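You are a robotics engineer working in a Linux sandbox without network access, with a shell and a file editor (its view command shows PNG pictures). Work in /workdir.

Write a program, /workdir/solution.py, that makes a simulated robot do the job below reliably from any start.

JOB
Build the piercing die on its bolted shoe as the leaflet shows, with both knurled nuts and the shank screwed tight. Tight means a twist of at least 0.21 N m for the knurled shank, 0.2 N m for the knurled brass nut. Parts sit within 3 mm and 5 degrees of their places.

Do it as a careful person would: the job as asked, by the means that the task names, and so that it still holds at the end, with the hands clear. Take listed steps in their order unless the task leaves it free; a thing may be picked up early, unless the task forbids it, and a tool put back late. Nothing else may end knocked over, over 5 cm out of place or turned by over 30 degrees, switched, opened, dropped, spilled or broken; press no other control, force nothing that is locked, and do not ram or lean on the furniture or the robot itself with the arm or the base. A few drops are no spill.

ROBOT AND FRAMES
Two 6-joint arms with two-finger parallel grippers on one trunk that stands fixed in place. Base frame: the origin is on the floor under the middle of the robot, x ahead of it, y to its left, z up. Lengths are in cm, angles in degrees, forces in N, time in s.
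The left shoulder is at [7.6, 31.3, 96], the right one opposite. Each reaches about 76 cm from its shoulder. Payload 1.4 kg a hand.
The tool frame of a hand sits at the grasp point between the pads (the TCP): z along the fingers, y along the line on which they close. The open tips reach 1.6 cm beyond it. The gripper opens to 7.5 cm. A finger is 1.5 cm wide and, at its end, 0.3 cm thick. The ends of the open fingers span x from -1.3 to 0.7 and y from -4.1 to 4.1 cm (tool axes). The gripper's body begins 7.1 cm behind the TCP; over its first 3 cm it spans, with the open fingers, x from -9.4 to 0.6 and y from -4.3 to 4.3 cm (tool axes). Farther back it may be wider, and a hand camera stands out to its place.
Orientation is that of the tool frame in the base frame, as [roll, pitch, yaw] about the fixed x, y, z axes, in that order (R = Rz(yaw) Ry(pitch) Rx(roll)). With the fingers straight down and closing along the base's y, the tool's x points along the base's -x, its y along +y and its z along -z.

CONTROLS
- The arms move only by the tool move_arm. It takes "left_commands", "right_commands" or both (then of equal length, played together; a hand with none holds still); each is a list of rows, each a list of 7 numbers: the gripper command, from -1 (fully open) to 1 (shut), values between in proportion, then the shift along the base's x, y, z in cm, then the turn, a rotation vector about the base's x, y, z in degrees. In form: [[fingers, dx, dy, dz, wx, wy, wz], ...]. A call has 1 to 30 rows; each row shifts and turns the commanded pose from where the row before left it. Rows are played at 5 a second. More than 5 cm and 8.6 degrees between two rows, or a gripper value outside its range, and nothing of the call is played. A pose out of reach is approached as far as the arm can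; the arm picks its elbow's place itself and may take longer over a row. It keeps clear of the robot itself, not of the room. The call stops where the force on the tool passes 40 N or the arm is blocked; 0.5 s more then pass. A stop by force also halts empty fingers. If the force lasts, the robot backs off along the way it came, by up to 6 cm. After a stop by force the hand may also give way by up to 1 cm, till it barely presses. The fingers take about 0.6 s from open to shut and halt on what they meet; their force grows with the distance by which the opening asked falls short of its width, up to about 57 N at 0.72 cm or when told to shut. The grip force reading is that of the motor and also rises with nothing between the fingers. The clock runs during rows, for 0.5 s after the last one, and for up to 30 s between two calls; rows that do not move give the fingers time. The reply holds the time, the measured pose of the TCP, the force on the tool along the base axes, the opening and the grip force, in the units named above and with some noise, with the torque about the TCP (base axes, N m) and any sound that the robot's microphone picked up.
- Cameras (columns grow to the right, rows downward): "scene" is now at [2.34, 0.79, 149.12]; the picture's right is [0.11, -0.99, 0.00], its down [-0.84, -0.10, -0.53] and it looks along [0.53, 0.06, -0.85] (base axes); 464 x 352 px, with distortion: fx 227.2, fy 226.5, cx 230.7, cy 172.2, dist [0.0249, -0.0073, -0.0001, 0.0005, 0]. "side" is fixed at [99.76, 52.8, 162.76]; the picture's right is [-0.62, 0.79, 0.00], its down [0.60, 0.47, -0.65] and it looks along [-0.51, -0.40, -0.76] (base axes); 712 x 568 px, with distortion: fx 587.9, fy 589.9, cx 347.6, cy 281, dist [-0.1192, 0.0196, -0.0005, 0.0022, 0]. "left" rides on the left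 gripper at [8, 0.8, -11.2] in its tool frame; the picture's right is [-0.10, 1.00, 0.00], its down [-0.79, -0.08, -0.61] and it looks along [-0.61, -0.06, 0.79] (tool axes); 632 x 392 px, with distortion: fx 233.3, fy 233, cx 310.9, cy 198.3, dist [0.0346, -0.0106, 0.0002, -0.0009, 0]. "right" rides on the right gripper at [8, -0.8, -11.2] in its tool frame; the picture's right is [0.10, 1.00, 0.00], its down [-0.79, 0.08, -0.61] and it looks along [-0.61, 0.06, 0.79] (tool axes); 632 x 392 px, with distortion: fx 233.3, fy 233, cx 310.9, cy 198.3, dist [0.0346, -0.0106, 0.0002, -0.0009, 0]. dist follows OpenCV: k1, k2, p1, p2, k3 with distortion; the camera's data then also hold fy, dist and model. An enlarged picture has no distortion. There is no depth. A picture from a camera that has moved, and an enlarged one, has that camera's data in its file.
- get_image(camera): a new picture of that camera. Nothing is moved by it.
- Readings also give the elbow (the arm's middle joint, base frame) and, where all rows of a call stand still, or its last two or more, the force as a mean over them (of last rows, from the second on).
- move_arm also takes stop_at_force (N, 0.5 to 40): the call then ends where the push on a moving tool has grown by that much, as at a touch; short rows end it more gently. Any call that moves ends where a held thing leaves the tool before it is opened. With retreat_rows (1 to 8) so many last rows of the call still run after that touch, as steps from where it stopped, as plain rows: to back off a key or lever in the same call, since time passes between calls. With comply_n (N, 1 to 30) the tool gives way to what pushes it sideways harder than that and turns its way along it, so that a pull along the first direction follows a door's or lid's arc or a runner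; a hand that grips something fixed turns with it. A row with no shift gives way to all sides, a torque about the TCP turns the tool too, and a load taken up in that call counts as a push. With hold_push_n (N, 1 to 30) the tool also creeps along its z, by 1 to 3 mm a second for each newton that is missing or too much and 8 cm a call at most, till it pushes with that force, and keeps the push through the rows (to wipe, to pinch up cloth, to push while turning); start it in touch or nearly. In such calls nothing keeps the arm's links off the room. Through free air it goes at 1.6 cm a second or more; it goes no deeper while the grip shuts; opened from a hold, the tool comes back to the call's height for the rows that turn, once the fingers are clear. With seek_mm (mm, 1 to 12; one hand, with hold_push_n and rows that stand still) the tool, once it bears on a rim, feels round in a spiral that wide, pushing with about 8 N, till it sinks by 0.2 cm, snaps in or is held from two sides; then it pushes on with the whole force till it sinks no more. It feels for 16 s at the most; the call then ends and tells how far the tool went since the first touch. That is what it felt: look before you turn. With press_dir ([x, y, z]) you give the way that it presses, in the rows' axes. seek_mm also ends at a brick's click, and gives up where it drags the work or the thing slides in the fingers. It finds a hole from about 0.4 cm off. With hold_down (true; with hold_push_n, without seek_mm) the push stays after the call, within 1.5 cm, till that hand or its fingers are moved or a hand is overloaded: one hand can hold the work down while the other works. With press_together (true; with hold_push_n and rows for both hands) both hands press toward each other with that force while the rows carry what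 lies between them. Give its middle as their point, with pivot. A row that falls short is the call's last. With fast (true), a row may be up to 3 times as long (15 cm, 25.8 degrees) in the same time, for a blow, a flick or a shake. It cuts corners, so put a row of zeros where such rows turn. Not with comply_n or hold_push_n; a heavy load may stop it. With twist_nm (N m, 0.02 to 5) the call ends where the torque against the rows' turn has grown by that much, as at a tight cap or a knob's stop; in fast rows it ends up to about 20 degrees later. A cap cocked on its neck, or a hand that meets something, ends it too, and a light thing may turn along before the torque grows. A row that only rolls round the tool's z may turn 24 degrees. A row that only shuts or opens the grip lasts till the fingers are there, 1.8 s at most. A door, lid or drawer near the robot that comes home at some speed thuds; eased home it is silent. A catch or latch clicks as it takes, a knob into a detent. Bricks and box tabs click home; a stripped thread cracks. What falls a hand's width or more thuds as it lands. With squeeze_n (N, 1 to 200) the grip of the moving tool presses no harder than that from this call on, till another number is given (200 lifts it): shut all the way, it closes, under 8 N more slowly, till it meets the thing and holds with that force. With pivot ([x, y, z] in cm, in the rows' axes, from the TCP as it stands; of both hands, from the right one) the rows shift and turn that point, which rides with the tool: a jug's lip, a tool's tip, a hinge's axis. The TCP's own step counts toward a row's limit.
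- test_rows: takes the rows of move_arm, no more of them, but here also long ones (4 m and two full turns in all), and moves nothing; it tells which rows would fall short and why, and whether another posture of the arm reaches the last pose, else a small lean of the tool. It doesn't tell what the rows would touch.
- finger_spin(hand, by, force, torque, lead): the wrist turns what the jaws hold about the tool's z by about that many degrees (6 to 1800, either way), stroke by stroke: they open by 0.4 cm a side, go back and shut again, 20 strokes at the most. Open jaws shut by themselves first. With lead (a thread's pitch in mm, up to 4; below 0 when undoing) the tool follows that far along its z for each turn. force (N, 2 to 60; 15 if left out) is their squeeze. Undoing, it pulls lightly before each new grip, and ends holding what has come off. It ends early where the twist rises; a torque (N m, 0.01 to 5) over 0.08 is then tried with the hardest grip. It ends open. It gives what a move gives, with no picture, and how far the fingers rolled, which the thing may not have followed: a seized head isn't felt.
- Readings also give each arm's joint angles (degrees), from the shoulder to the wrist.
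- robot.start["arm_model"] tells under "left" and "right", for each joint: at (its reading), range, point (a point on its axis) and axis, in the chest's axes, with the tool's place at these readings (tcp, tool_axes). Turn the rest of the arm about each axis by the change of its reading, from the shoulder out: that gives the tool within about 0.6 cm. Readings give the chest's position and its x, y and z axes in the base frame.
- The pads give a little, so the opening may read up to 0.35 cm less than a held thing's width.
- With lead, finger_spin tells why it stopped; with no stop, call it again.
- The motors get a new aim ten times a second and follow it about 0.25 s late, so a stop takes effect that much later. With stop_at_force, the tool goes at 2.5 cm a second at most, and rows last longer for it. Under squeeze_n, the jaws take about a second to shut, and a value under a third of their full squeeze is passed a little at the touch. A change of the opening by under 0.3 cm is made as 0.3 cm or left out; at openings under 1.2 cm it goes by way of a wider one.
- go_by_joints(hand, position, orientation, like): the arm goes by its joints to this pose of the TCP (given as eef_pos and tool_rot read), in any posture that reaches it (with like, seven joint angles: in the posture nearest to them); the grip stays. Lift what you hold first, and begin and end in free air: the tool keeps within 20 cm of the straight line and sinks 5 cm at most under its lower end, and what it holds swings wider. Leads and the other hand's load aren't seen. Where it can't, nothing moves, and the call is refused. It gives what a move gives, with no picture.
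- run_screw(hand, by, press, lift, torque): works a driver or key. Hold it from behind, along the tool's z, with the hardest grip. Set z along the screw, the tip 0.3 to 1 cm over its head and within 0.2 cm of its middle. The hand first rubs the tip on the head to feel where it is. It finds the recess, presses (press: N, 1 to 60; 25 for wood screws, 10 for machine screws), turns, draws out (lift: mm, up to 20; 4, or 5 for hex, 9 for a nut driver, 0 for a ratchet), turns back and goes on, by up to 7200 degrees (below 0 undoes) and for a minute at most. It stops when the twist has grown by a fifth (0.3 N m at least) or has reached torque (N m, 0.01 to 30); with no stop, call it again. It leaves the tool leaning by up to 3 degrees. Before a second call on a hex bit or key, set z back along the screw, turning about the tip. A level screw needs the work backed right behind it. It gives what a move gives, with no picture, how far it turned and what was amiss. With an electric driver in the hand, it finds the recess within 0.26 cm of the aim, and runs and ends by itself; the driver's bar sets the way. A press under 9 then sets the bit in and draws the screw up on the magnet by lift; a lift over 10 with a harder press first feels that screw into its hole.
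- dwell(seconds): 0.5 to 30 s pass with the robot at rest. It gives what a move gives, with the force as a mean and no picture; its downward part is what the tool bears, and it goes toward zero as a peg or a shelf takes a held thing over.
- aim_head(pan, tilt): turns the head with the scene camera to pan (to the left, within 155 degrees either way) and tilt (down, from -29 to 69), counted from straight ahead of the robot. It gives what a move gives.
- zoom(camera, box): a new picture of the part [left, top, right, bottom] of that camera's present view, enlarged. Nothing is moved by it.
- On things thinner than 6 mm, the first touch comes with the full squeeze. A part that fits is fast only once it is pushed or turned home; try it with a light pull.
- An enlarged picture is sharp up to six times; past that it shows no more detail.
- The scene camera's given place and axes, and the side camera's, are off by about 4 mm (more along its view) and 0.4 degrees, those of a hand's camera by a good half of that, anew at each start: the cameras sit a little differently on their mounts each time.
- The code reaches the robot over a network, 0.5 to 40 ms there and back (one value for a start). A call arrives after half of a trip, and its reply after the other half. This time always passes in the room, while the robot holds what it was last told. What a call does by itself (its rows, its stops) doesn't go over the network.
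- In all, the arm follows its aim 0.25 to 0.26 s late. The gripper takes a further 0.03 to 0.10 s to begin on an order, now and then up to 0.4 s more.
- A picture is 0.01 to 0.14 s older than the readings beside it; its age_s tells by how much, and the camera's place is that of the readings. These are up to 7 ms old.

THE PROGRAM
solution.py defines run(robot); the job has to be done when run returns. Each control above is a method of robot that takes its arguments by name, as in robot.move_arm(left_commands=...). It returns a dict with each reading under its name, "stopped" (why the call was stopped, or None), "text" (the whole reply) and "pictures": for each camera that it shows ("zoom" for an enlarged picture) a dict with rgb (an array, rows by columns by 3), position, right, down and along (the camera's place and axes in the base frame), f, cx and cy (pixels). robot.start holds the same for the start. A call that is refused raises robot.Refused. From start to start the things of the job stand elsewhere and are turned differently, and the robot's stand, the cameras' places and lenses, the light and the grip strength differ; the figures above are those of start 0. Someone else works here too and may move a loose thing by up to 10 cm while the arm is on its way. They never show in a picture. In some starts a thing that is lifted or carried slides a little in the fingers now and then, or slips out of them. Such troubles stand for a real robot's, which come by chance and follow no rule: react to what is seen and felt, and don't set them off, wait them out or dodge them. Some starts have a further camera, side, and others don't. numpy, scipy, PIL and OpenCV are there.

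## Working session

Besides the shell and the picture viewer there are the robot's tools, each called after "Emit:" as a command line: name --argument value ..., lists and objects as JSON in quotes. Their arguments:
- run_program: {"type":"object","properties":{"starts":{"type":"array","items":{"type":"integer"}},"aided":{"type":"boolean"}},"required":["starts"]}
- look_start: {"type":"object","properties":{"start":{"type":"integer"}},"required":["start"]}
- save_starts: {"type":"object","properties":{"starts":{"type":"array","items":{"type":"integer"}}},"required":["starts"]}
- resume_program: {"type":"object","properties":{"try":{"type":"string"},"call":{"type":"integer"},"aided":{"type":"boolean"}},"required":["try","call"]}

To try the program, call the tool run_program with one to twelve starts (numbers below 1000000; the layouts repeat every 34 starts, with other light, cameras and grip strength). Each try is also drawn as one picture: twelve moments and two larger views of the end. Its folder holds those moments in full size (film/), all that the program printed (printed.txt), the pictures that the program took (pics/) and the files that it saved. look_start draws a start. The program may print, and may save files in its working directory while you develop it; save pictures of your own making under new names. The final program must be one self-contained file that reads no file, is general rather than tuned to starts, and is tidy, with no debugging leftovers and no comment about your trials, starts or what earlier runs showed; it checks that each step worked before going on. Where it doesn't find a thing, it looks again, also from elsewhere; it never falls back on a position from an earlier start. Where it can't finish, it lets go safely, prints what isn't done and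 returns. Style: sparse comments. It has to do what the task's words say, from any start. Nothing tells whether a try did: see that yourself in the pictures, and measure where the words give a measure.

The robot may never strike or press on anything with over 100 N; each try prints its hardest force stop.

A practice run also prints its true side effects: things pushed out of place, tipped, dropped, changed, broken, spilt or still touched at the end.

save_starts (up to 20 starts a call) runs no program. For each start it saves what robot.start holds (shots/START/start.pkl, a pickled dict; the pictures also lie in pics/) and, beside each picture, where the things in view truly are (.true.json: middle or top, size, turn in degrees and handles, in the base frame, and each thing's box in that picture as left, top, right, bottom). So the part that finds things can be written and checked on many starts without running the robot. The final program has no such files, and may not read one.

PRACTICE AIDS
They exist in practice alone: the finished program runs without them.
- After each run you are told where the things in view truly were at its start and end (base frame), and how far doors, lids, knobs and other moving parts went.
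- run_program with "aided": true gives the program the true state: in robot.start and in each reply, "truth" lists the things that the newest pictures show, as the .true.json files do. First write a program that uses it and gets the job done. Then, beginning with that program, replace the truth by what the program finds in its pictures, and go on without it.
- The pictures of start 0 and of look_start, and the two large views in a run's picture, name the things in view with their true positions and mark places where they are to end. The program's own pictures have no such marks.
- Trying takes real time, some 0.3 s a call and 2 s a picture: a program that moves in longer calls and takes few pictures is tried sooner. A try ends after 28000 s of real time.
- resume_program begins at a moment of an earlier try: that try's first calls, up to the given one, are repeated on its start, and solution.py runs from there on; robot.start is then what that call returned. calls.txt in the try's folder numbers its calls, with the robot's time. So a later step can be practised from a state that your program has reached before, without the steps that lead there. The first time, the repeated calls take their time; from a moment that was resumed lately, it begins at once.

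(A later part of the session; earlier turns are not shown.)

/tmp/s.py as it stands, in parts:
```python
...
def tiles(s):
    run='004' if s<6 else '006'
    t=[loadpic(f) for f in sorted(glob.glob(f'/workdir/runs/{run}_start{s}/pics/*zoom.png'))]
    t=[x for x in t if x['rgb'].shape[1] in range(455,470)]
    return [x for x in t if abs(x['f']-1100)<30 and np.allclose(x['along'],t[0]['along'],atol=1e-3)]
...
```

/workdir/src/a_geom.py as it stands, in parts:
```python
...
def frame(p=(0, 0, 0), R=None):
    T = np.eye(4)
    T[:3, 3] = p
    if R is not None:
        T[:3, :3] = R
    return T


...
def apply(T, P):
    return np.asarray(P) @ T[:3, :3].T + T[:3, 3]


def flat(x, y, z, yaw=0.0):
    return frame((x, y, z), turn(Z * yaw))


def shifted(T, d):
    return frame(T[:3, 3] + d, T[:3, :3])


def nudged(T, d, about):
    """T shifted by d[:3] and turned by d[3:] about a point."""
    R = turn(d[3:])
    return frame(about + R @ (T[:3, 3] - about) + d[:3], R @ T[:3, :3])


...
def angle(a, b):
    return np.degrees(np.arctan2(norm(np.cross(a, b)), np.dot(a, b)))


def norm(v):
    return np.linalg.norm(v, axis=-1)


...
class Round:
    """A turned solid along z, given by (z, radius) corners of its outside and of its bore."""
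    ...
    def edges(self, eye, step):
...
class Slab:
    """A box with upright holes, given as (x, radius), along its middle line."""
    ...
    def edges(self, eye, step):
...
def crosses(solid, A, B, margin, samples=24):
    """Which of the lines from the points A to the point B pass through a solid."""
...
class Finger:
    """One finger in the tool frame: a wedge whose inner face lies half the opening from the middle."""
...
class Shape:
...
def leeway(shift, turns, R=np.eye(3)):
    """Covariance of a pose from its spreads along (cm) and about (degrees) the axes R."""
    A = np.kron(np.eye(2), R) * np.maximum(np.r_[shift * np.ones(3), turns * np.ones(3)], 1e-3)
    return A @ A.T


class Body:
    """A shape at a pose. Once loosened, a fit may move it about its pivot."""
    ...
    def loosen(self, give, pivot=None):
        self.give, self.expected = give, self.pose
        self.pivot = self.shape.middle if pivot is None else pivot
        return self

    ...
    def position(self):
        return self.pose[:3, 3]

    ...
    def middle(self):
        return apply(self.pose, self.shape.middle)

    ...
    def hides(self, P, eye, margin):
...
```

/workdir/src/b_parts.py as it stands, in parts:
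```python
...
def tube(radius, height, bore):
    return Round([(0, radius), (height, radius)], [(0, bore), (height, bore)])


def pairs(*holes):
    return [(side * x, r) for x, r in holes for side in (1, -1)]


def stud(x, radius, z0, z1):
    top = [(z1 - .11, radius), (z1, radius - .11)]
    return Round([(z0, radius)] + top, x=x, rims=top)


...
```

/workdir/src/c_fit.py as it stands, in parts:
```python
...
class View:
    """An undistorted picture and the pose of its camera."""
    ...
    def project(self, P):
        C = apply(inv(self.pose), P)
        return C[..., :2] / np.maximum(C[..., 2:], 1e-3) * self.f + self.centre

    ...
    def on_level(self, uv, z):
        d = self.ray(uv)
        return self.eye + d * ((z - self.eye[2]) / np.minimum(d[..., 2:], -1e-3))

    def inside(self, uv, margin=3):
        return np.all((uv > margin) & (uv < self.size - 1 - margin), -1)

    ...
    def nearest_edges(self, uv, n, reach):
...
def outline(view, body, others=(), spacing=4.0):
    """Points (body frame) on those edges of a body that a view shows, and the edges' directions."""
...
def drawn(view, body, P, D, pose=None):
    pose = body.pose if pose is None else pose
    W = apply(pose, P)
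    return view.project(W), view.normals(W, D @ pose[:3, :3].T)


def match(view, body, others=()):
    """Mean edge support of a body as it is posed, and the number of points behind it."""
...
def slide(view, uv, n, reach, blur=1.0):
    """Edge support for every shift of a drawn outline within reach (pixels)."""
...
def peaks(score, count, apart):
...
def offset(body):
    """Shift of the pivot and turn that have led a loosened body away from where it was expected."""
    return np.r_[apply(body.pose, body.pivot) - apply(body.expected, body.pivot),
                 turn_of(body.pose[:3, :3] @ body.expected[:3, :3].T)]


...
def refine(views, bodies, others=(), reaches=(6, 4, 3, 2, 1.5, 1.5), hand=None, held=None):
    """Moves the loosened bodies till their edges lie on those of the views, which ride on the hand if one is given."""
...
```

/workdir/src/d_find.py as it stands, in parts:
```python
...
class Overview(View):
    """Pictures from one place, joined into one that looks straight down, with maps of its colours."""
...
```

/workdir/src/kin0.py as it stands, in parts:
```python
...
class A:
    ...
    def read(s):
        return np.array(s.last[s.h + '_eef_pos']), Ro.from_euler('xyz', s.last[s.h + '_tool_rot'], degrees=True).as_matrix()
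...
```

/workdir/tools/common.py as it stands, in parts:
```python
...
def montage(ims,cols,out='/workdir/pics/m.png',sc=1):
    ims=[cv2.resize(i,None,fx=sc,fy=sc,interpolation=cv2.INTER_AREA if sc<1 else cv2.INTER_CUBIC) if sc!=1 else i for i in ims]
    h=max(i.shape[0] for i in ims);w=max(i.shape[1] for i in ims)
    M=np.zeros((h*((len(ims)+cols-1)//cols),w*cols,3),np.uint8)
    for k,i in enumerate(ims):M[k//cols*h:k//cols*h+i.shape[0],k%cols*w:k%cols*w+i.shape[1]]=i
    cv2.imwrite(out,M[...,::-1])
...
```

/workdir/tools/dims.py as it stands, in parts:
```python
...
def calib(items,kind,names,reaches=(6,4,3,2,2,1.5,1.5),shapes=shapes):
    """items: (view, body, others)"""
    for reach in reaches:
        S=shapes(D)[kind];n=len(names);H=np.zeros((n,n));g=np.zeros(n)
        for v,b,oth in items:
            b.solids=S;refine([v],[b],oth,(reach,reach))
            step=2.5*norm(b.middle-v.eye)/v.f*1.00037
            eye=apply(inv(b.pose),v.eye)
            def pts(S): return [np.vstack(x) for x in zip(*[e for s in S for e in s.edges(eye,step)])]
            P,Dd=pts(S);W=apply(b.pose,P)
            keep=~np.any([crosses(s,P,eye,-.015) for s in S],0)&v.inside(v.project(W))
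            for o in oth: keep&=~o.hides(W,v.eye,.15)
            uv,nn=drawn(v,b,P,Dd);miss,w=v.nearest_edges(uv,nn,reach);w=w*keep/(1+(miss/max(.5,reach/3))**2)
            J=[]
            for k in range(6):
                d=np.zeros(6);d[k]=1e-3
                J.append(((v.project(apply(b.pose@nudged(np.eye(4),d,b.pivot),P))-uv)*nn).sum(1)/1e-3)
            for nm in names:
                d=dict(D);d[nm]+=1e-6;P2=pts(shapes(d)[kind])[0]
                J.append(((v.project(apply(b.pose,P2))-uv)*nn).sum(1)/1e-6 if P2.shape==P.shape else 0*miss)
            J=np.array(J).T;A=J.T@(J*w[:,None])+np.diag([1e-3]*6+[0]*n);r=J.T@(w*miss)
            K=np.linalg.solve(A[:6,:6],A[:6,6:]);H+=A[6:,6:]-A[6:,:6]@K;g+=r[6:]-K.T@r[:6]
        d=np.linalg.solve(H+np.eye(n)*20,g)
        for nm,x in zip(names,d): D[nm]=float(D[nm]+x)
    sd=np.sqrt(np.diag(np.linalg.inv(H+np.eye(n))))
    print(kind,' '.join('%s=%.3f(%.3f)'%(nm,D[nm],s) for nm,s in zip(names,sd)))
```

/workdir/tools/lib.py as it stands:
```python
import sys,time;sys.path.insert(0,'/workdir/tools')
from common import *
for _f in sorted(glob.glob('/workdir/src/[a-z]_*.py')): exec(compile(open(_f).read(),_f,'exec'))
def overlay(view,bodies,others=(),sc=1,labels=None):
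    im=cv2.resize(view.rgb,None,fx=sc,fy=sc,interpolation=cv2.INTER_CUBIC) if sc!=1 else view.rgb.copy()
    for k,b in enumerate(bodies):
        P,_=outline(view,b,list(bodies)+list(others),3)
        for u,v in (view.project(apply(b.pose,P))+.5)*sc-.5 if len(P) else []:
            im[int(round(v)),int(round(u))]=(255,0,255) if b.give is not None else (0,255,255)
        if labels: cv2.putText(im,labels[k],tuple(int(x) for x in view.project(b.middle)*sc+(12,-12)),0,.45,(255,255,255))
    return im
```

View /workdir/pics/m.png

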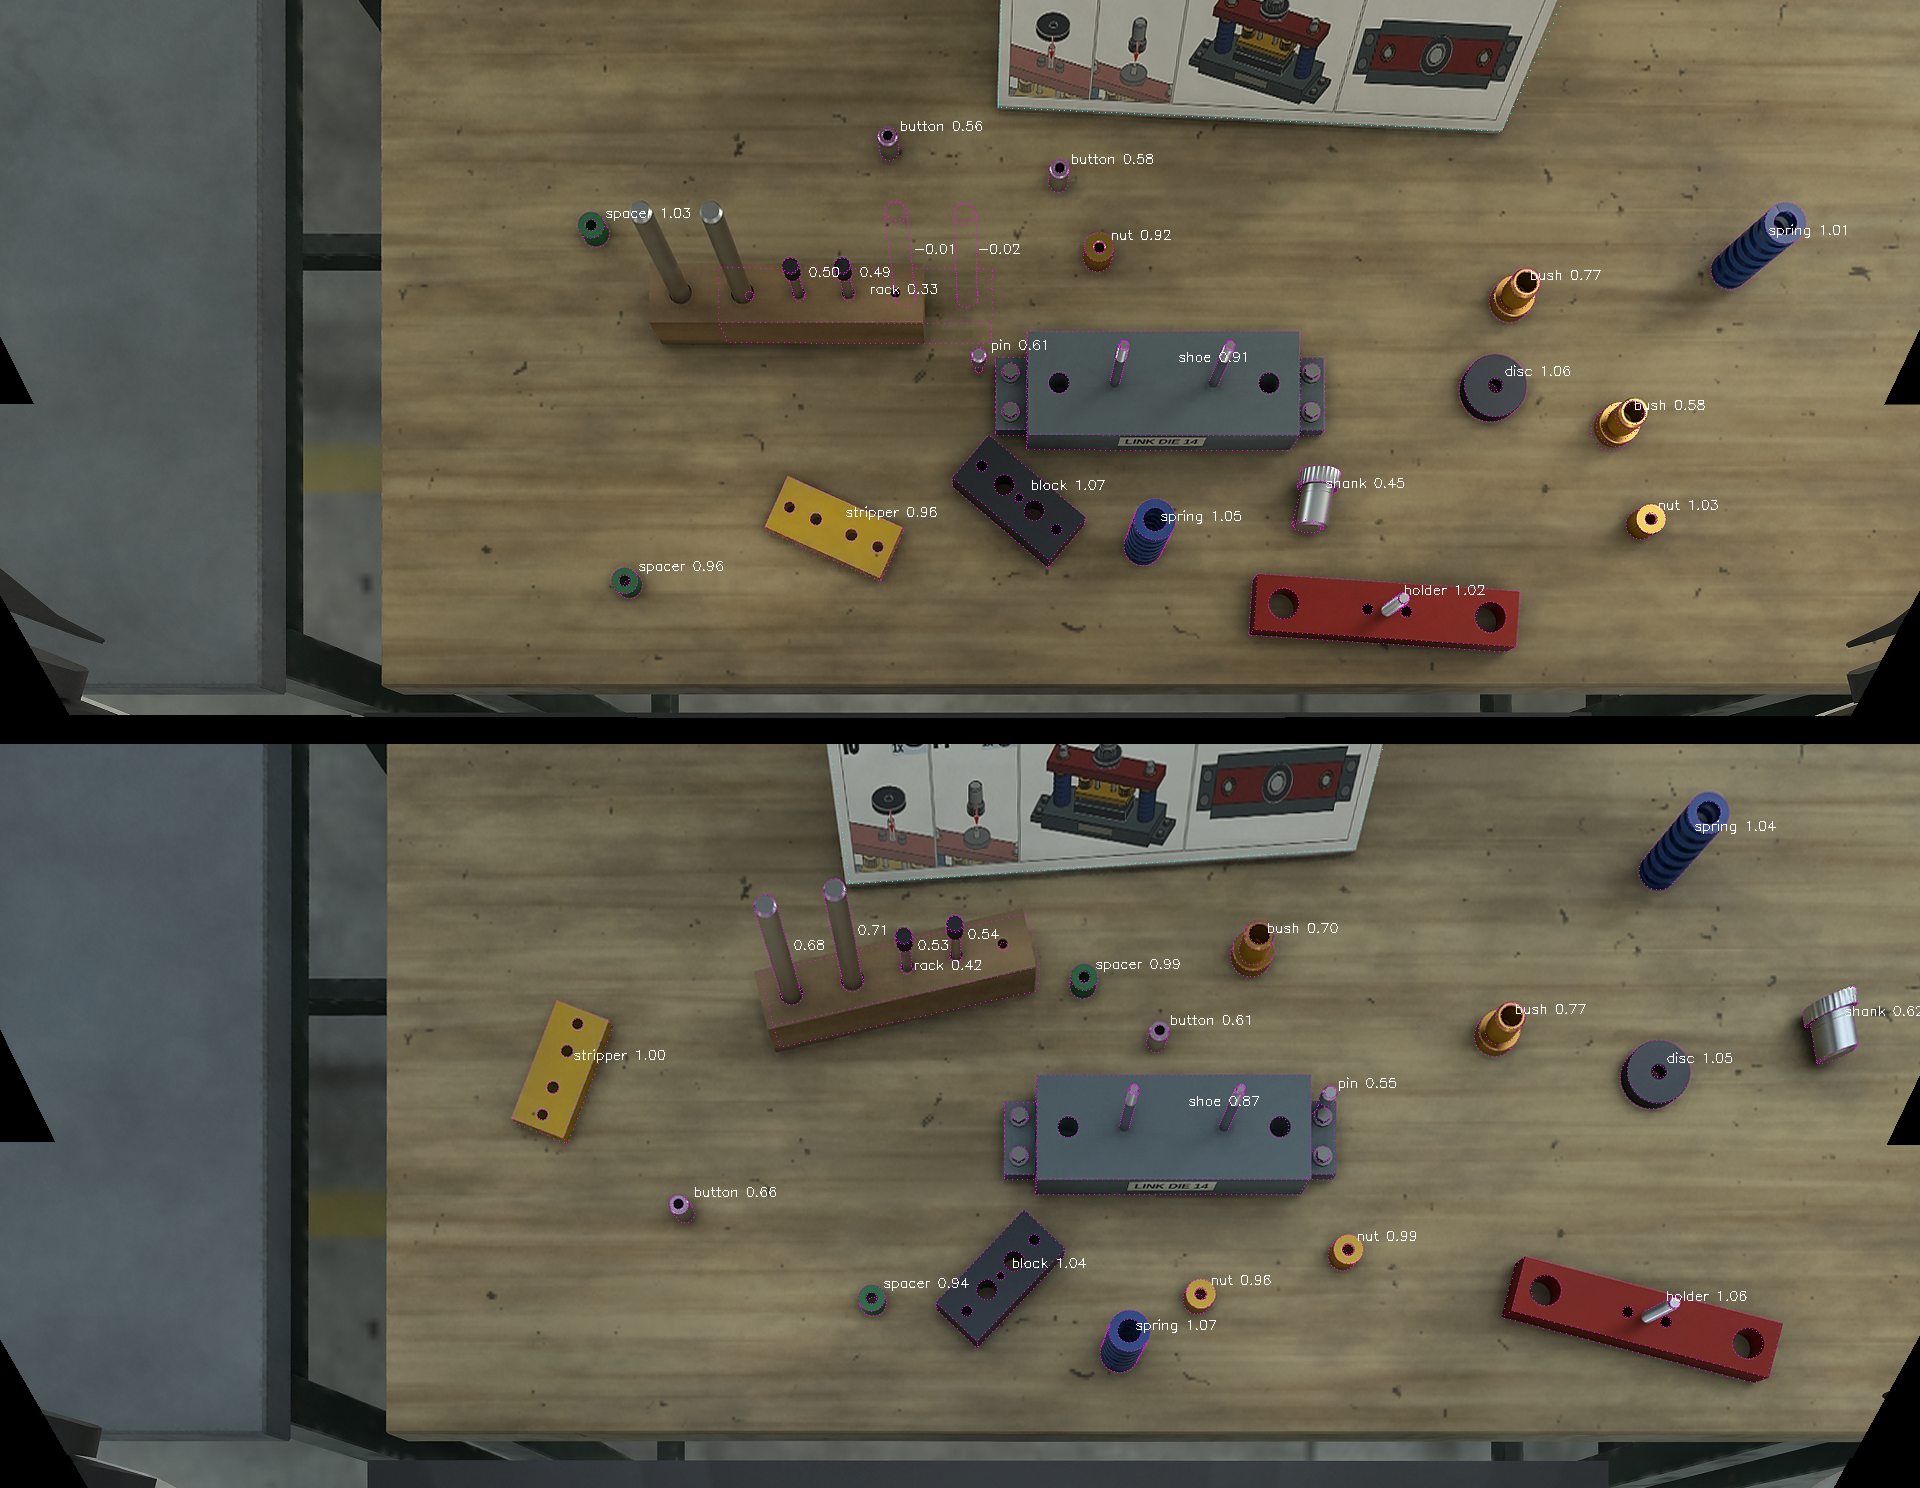

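```bash
cd /workdir && cat >> tools/lib.py <<'E'
SH={s.name:s for s in (SHOE,RACK,LEAFLET,BLOCK,STRIPPER,HOLDER,BUTTON,PIN,SPACER,NUT,PILLAR,SPRING,BUSH,PUNCH,DISC,SHANK)}
def calib(items,make,D,names,reaches=(6,4,3,2,2,1.5,1.5),rest=None):
    """items: (view, body(loosened), others); make(D)->solids"""
    for reach in reaches:
        S=Shape('x',make(D));n=len(names);H=np.zeros((n,n));g=np.zeros(n)
        for v,b,oth in items:
            b.shape=S;refine([v],[b],oth,(reach,reach))
            step=2.5*norm(b.middle-v.eye)/v.f*1.00037
            eye=apply(inv(b.pose),v.eye)
            def pts(S): return [np.vstack(x) for x in zip(*[e for s in S for e in s.edges(eye,step)])]
            P,Dd=pts(S.solids);W=apply(b.pose,P)
            keep=~np.any([crosses(s,P,eye,-.015) for s in S.solids],0)&v.inside(v.project(W))
            for o in oth: keep&=~o.hides(W,v.eye,.1 if o.name=='hand' else -.015)
            uv,nn=drawn(v,b,P,Dd);miss,w=v.nearest_edges(uv,nn,reach);w=w*keep/(1+(miss/max(.5,reach/3))**2)/3
            J=[]
            for k in range(6):
                d=np.zeros(6);d[k]=1e-3
                J.append(((v.project(apply(nudged(b.pose,d,apply(b.pose,b.pivot)),P))-uv)*nn).sum(1)/1e-3)
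            for nm in names:
                d=dict(D);d[nm]+=1e-6;P2=pts(make(d))[0]
                J.append(((v.project(apply(b.pose,P2))-uv)*nn).sum(1)/1e-6 if P2.shape==P.shape else 0*miss)
            J=np.array(J).T;pr=np.linalg.inv(b.give);A=J.T@(J*w[:,None]);A[:6,:6]+=pr;r=J.T@(w*miss);r[:6]-=pr@offset(b)
            K=np.linalg.solve(A[:6,:6],A[:6,6:]);H+=A[6:,6:]-A[6:,:6]@K;g+=r[6:]-K.T@r[:6]
        d=np.linalg.solve(H+np.eye(n)*20,g)
        for nm,x in zip(names,d): D[nm]=float(D[nm]+x)
    sd=np.sqrt(np.diag(np.linalg.inv(H+np.eye(n))))
    print(len(items),' '.join('%s=%.3f(%.3f)'%(nm,D[nm],s) for nm,s in zip(names,sd)))
def nudge_to(v,b,others,reach,blur=1.5):
    P,Dd=outline(v,b,others,2.5)
    if len(P)<12: return 0
    uv,n=drawn(v,b,P,Dd);s,at=peaks(slide(v,uv,n,reach,blur),1,3)[0]
    c=b.middle;b.pose=shifted(b.pose,v.on_level(v.project(c)+at-reach,c[2])-c);return s
E
python /tmp/d.py 0 7 8 10 11 1 2 3 4 6 9 12 | cut -c1-420
cat > /tmp/k.py <<'E'
exec(open('/workdir/tools/lib.py').read())
from collections import defaultdict
C=pickle.load(open('/tmp/cal.pkl','rb'));IT=defaultdict(list)
for run,s in [('005',0)]+[('006',s) for s in (7,8,10,11)]:
    found=[Body(SH[n],T) for n,T in pickle.load(open(f'/workdir/shots/{s}/found.pkl','rb'))]
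    shoe=[b for b in found if b.shape is SHOE][0]
    for r in pickle.load(open(f'/workdir/runs/{run}_start{s}/rec.pkl','rb')):
        m=[c for c in C if c[0]==s and np.allclose(c[2][0],r['read'][0])]
        if not m or r['pic']['f']>400: continue
        v=View(r['pic']);corr=shoe.pose@inv(m[0][5]);v.pose=corr@v.pose
        hand=Body(Shape('hand',[Finger(1,7.5),Finger(-1,7.5),Slab(10.4,13.5,-8.8,-6.1,x=-4.4)]),corr@frame(*r['read']))
        for f in found:
            if f.name not in('nut','shank','rack','punch','pillar','spacer','holder'): continue
            b=Body(f.shape,f.pose);oth=[o for o in found if o is not f and o.shape is not LEAFLET]+[hand]
            if norm(b.middle-v.eye)>33 or len(outline(v,b,oth)[0])<.7*len(outline(v,b)[0]) or not v.inside(v.project(b.middle),30): continue
            nudge_to(v,b,oth,14);b.loosen(leeway((1,1,.02 if f.name!='shank' else .2),(3,3,8) if f.name in('punch','pillar','shank') else (.2,.2,4)),np.zeros(3))
            refine([v],[b],oth,(6,4,3,2));mt=match(v,b,oth)[0]
            if mt>.35: IT[f.name].append((v,b,oth))
calib(IT['spacer'],lambda d:[tube(d['r'],d['h'],d['b'])],dict(r=1.1,h=1,b=.45),['r','h','b'],(3,2,2,1.5))
calib(IT['nut'],lambda d:[Round([(0,d['r']),(d['h'],d['r'])],[(0,d['b']),(d['h']-.08,d['b']),(d['h'],d['b']+.08)])],dict(r=1.2,h=1.2,b=.43),['r','h','b'],(3,2,2,1.5))
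calib(IT['holder'],lambda d:[Slab(21.6,d['w'],0,d['h'],pairs((d['x'],d['r']),(1.6,d['p']))),stud(0,d['s'],d['h'],d['t'])],dict(w=4.6,h=1.4,x=8.5,r=1.245,p=.425,s=.5,t=4.4),list('whxrpst'),(3,2,2,1.5))
calib(IT['rack'],lambda d:[Slab(d['l'],d['w'],0,d['h'],[(d['a'],d['r']),(d['b'],d['r']),(d['c'],d['p']),(d['d'],d['p']),(d['e'],d['q'])])],dict(l=22.4,w=4.4,h=2.6,a=-9,b=-4,c=.5,d=4.5,e=8.5,r=.9,p=.48,q=.35),list('lwhabcderpq'),(8,6,4,3,2,2))
calib(IT['punch'],lambda d:[Round([(0,d['r']),(d['h']-.01,d['r']),(d['h'],d['R']),(5.24,d['R']),(5.3,d['R']-.06)])],dict(r=.4,h=4.5,R=.65),list('rhR'),(4,3,2,2))
calib(IT['shank'],lambda d:[Round([(0,d['K']),(d['k'],d['K']),(d['k']+.01,d['r']),(d['h']-.15,d['r']),(d['h'],d['r']-.15)])],dict(K=1.6,k=1.2,r=1.25,h=4.4),list('Kkrh'),(6,4,3,2,2))
def crop(v,b,o,w=70,sc=2):
    u=v.project(b.middle).astype(int)*sc;im=cv2.copyMakeBorder(overlay(v,[b],o,sc),w*sc,w*sc,w*sc,w*sc,0);return im[u[1]:u[1]+2*w*sc,u[0]:u[0]+2*w*sc]
montage([crop(*x) for x in IT['shank'][:10]]+[crop(*x,w=140,sc=1) for x in IT['rack'][::2][:5]],5)
E
python /tmp/k.py
```

```text
0 0.6 2.4 leaf [71.33  0.29] 89 shoe 0.89 () rack 0.45 0.44 0.68 0.55 0.51 () holder 1.04 () stripper 0.96 (str 0.54) block 1.05 (blo 0.35) spring 1.03 spacer 0.97 nut 0.94 disc 0.93 nut 0.93 spacer 0.92 spring 0.78 bush 0.74 bush 0.69 shank 0.28 (dis 0.27 spr 0.23 bus 0.22 sha 0.16) button 0.75 button 0.69 (but 0.30) pin 0.59 (pin 0.28) BAD []
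7 0.5 2.2 leaf [59.88  3.58] 91 shoe 0.94 () rack 0.45 0.60 0.66 0.52 0.51 () holder 1.00 () stripper 1.09 (str 0.55) block 1.09 (blo 0.25) spring 1.07 spring 1.04 nut 1.04 disc 1.00 spacer 0.96 nut 0.96 spacer 0.92 bush 0.75 bush 0.74 shank 0.36 (spr 0.30 dis 0.28 sha 0.24 bus 0.23) button 0.77 button 0.75 (but 0.38) pin 0.58 (pin 0.29) BAD []
8 0.4 2.2 leaf [68.42 11.12] 84 shoe 0.89 () rack 0.49 0.62 0.60 0.50 0.49 () holder 1.02 () stripper 1.01 (str 0.53) block 1.09 (blo 0.27) spring 1.04 spring 1.04 nut 1.01 disc 0.99 spacer 0.97 spacer 0.96 nut 0.92 bush 0.73 bush 0.66 shank 0.39 (sha 0.29 dis 0.24 spr 0.23 bus 0.20 spa 0.16) button 0.74 button 0.72 (but 0.37) pin 0.60 (pin 0.44) BAD []
10 0.5 2.1 leaf [69.58 15.79] 93 shoe 0.93 () rack 0.46 0.63 0.65 0.58 0.59 () holder 1.06 () stripper 0.99 (str 0.51) block 1.06 (blo 0.29) spring 1.04 disc 1.00 spacer 0.94 nut 0.93 spacer 0.93 nut 0.90 bush 0.67 bush 0.66 spring 0.62 shank 0.40 (dis 0.23 sha 0.23 bus 0.21 spr 0.21) button 0.63 button 0.59 (but 0.38) pin 0.57 (pin 0.28) BAD []
11 0.4 1.9 leaf [67.04 30.5 ] 86 shoe 0.86 () rack 0.42 0.65 0.63 0.49 0.51 (rac 0.30) holder 0.75 () stripper 0.93 (str 0.47) block 1.07 () spring 1.06 spacer 1.01 spacer 1.00 spring 1.00 disc 0.95 nut 0.92 nut 0.88 bush 0.61 bush 0.60 shank 0.57 (sha 0.34 spa 0.31 bus 0.22 spr 0.20) button 0.64 button 0.60 (but 0.26) pin 0.65 (pin 0.24) BAD []
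1 0.4 2.0 leaf [ 64.17 -20.37] 89 shoe 0.81 () rack 0.48 0.67 0.67 0.51 0.51 () holder 0.90 () stripper 0.97 (str 0.45) block 1.05 (blo 0.26) spring 1.06 spring 1.05 nut 1.02 disc 0.99 nut 0.96 spacer 0.95 spacer 0.94 bush 0.72 bush 0.71 shank 0.67 (spr 0.27 bus 0.25 dis 0.18 sha 0.07) button 0.68 button 0.63 (but 0.27) pin 0.52 (pin 0.24) BAD ['bush 1.6']
2 0.4 2.2 leaf [65.88 11.25] 89 shoe 0.76 () rack 0.45 0.65 0.66 0.51 0.50 () holder 1.02 () stripper 1.00 (str 0.50) block 1.08 (blo 0.23) spring 1.03 spring 1.03 disc 1.03 spacer 1.02 spacer 1.00 nut 1.00 nut 0.98 bush 0.79 bush 0.69 shank 0.33 (bus 0.28 spr 0.26 sha 0.23 dis 0.22 spa 0.19) button 0.76 button 0.71 (but 0.27) pin 0.58 (pin 0.37) BAD ['spacer 1.6']
3 0.4 2.2 leaf [71.62 -0.92] 97 shoe 0.92 () rack 0.43 0.65 0.67 0.54 0.52 () holder 1.01 () stripper 0.98 (str 0.55) block 1.06 (blo 0.27) spring 1.05 spring 1.03 disc 1.01 nut 0.96 nut 0.93 spacer 0.92 spacer 0.71 shank 0.71 bush 0.68 bush 0.66 (bus 0.33 spr 0.26 dis 0.25 sha 0.22) button 0.74 button 0.58 (but 0.30) pin 0.41 (pin 0.38) BAD ['holder 1.6', 'spring 1.6', 'bush 1.7', 'spring 1.6', 'bush 1.7']
4 0.4 2.2 leaf [73.5   0.33] 81 shoe 0.90 () rack 0.42 0.59 0.62 0.45 0.45 () holder 1.04 () stripper 0.98 (str 0.50) block 1.05 (blo 0.27) spring 1.04 disc 1.04 spring 1.02 spacer 1.00 nut 0.98 spacer 0.92 nut 0.92 bush 0.72 bush 0.69 shank 0.49 (spr 0.36 bus 0.27 dis 0.25 sha 0.21) button 0.77 button 0.72 (but 0.23) pin 0.53 (pin 0.26) BAD []
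6 0.4 2.4 leaf [ 65.38 -13.17] 93 shoe 0.91 () rack 0.32 -0.00 0.04 0.00 0.03 () holder 1.04 () stripper 0.94 (str 0.50) block 1.06 (blo 0.36) spring 1.06 spring 1.05 disc 1.00 spacer 0.97 nut 0.96 spacer 0.95 nut 0.87 bush 0.75 bush 0.71 shank 0.24 (spr 0.26 bus 0.25 dis 0.23 sha 0.20 spa 0.12) button 0.71 button 0.66 (but 0.51) pin 0.69 (pin 0.66) BAD ['pillar 12.2', 'punch 2.6', 'pillar 7.2']
9 0.5 2.2 leaf [74.54  3.29] 101 shoe 0.83 () rack 0.38 0.45 0.47 0.33 0.46 () holder 0.89 () stripper 1.09 (str 0.55) block 1.08 (blo 0.30) spring 1.05 spring 1.00 nut 0.98 spacer 0.96 nut 0.96 spacer 0.95 disc 0.94 bush 0.68 bush 0.67 shank 0.67 (bus 0.28 spr 0.23 dis 0.22 sha 0.22) button 0.69 button 0.65 (but 0.26) pin 0.59 (pin 0.32) BAD []
12 0.4 2.4 leaf [65.33 -4.17] 92 shoe 0.92 () rack 0.52 0.65 0.68 0.53 0.54 () holder 1.08 () stripper 1.00 (str 0.52) block 1.12 (blo 0.29) spring 1.05 nut 1.03 nut 1.01 disc 0.98 spacer 0.95 spacer 0.94 bush 0.76 bush 0.68 spring 0.66 shank 0.43 (sha 0.38 dis 0.27 bus 0.27 spr 0.25) button 0.74 button 0.61 (but 0.33) pin 0.65 (pin 0.26) BAD []
9 r=1.078(0.008) h=0.915(0.032) b=0.431(0.014)
22 r=1.206(0.005) h=1.188(0.018) b=0.400(0.008)
0 w=4.600(1.000) h=1.400(1.000) x=8.500(1.000) r=1.245(1.000) p=0.425(1.000) s=0.500(1.000) t=4.400(1.000)
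0 l=22.400(1.000) w=4.400(1.000) h=2.600(1.000) a=-9.000(1.000) b=-4.000(1.000) c=0.500(1.000) d=4.500(1.000) e=8.500(1.000) r=0.900(1.000) p=0.480(1.000) q=0.350(1.000)
1 r=0.417(0.025) h=4.554(0.125) R=0.650(0.016)
0 K=1.600(1.000) k=1.200(1.000) r=1.250(1.000) h=4.400(1.000)Traceback (most recent call last):
  File "/tmp/k.py", line 27, in <module>
    montage([crop(*x) for x in IT['shank'][:10]]+[crop(*x,w=140,sc=1) for x in IT['rack'][::2][:5]],5)
    ~~~~~~~^^^^^^^^^^^^^^^^^^^^^^^^^^^^^^^^^^^^^^^^^^^^^^^^^^^^^^^^^^^^^^^^^^^^^^^^^^^^^^^^^^^^^^^^^^^
  File "/workdir/tools/common.py", line 13, in montage
    h=max(i.shape[0] for i in ims);w=max(i.shape[1] for i in ims)
ValueError: max() iterable argument is empty
```

View /workdir/pics/m.png

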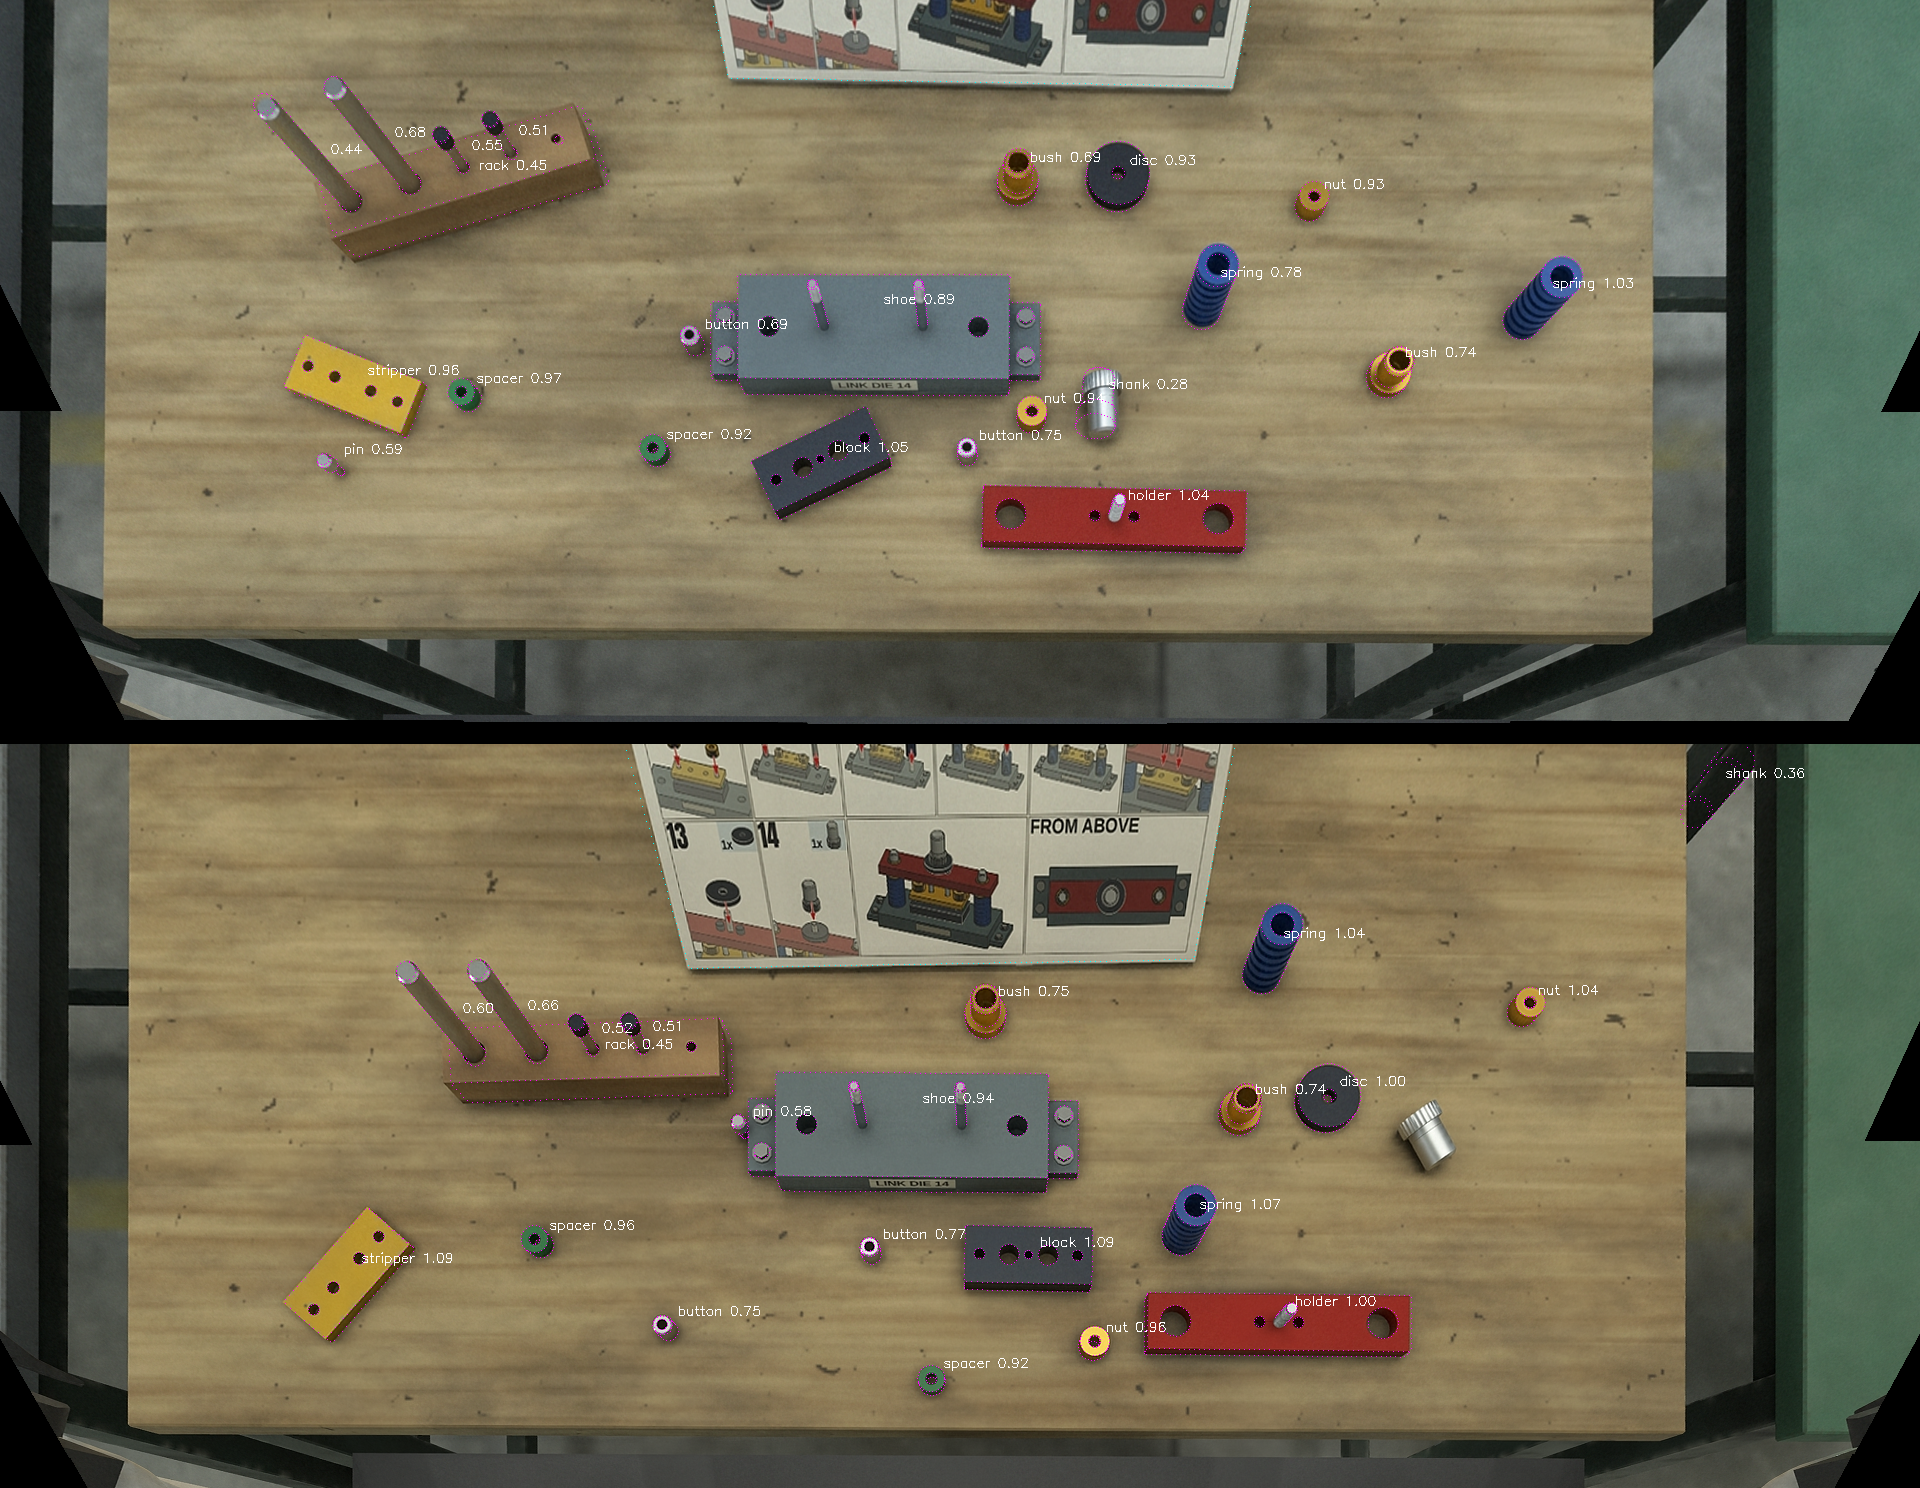

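```bash
cd /workdir && cat > /tmp/k2.py <<'E'
exec(open('/workdir/tools/lib.py').read())
def crop(v,b,o,w=70,sc=2):
    u=v.project(b.middle).astype(int)*sc;im=cv2.copyMakeBorder(overlay(v,[b],o,sc),w*sc,w*sc,w*sc,w*sc,0);return im[u[1]:u[1]+2*w*sc,u[0]:u[0]+2*w*sc]
racks=[];sh=[];pu=[]
for s in (1,2,3,4,8,9,10,11,12,13):
    found=[Body(SH[n],T) for n,T in pickle.load(open(f'/workdir/shots/{s}/found.pkl','rb'))]
    vs=[View(p) for p in pickle.load(open(f'/workdir/shots/{s}/tiles.pkl','rb'))]
    for b in found:
        if b.name in('rack','shank','punch'):
            ov=Overview(vs,b.middle[:2]-18,b.middle[:2]+18);ov.tints=ov.hues=None
            oth=[o for o in found if o is not b and o.name in('pillar','punch','rack')]
            if b.name=='rack': racks.append((ov,b.loosen(leeway((1,1,.01),(.01,.01,4)),np.zeros(3)),oth))
            elif b.name=='punch': pu.append((ov,b.loosen(leeway((1,1,.01),(2,2,4)),np.zeros(3)),oth))
            elif match(ov,b)[0]>.48: sh.append((ov,b.loosen(leeway((1,1,.01),(5,5,8)),np.zeros(3)),oth))
calib(racks,lambda d:[Slab(d['l'],d['w'],0,d['h'],[(d['a'],d['r']),(d['b'],d['r']),(d['c'],d['p']),(d['d'],d['p']),(d['e'],d['q'])])],dict(l=21.8,w=4.4,h=2.6,a=-9,b=-4,c=.5,d=4.5,e=8.5,r=.9,p=.48,q=.35),list('lwhabcderpq'),(6,4,3,2,2))
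calib(pu,lambda d:[Round([(0,d['r']),(d['h']-.01,d['r']),(d['h'],d['R']),(5.24,d['R']),(5.3,d['R']-.06)])],dict(r=.4,h=4.5,R=.65),list('rhR'),(3,2,2))
mk=lambda d:[Round([(0,d['K']),(d['k'],d['K']),(d['k']+.01,d['r']),(d['h']-d['c'],d['r']),(d['h'],d['r']-d['c'])])]
D=dict(K=1.6,k=1.2,r=1.25,h=4.4,c=.15);calib(sh,mk,D,list('Kkrh'),(4,3,2,2,2))
for v,b,o in sh: print(b.position[2],90-angle(b.axis,Z),match(v,b)[0])
ims=[crop(*x,w=45,sc=3) for x in sh]
rec=pickle.load(open('runs/005_start34/rec.pkl','rb'));found=[Body(SH[n],T) for n,T in pickle.load(open(f'/workdir/shots/0/found.pkl','rb'))]
b0=[b for b in found if b.name=='shank'][0];S=Shape('shank',mk(D));cl=[]
for i in (2,3):
    v=View(rec[i]['pic']);hand=Body(Shape('hand',[Finger(1,7.5),Finger(-1,7.5)]),frame(*rec[i]['read']));best=[]
    for yw in range(160,201,8):
      for dz in (-1,-.5,0,.5,1):
        b=Body(S,flat(0,0,0,yw)@S.lying);b.pose=shifted(b.pose,b0.middle-b.middle+Z*dz);best.append((nudge_to(v,b,[hand],200,3),b))
    b=max(best,key=lambda t:t[0])[1];refine([v],[b.loosen(leeway(1,8))],[hand],(16,12,10,8,6,6,4,3,2));cl.append((v,b,[hand]));print(match(v,b,[hand]),90-angle(b.axis,Z))
calib(cl,mk,D,list('Kkhc'),(10,8,6,4,3,2,2))
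for v,b,o in cl: print(match(v,b,o),90-angle(b.axis,Z))
montage([np.hstack(ims[:4]),np.hstack([overlay(v,[b],o) for v,b,o in cl])],1)
E
python /tmp/k2.py
```

```text
10 l=21.722(0.063) w=4.820(0.013) h=2.384(0.016) a=-8.939(0.040) b=-3.913(0.038) c=0.605(0.040) d=4.608(0.041) e=8.409(0.038) r=0.922(0.013) p=0.501(0.016) q=0.363(0.015)
20 r=0.400(0.009) h=4.560(0.025) R=0.648(0.006)
6 K=1.553(0.014) k=1.194(0.021) r=1.217(0.010) h=4.354(0.025)
75.7255585282028 -6.780184045533488 0.7051795679175761
75.72556414967917 -6.553713229249908 0.7549440978049622
75.72555238150176 -7.41259565006645 0.6744757979757736
75.72552793895277 -6.015199053435339 0.7173620968710616
75.72556473515839 -6.4372048351237225 0.5968186205462349
75.72558551889608 -6.698895183811942 0.6317596707947468
(0.6782487614380266, 524) -4.493188277634289
(0.7560345703479269, 428) -4.637876269528192
2 K=1.524(0.006) k=1.186(0.026) h=4.373(0.031) c=0.197(0.005)
(0.7771827809872662, 518) -4.5280057908401545
(0.7794624780979083, 425) -4.627623238700053
```

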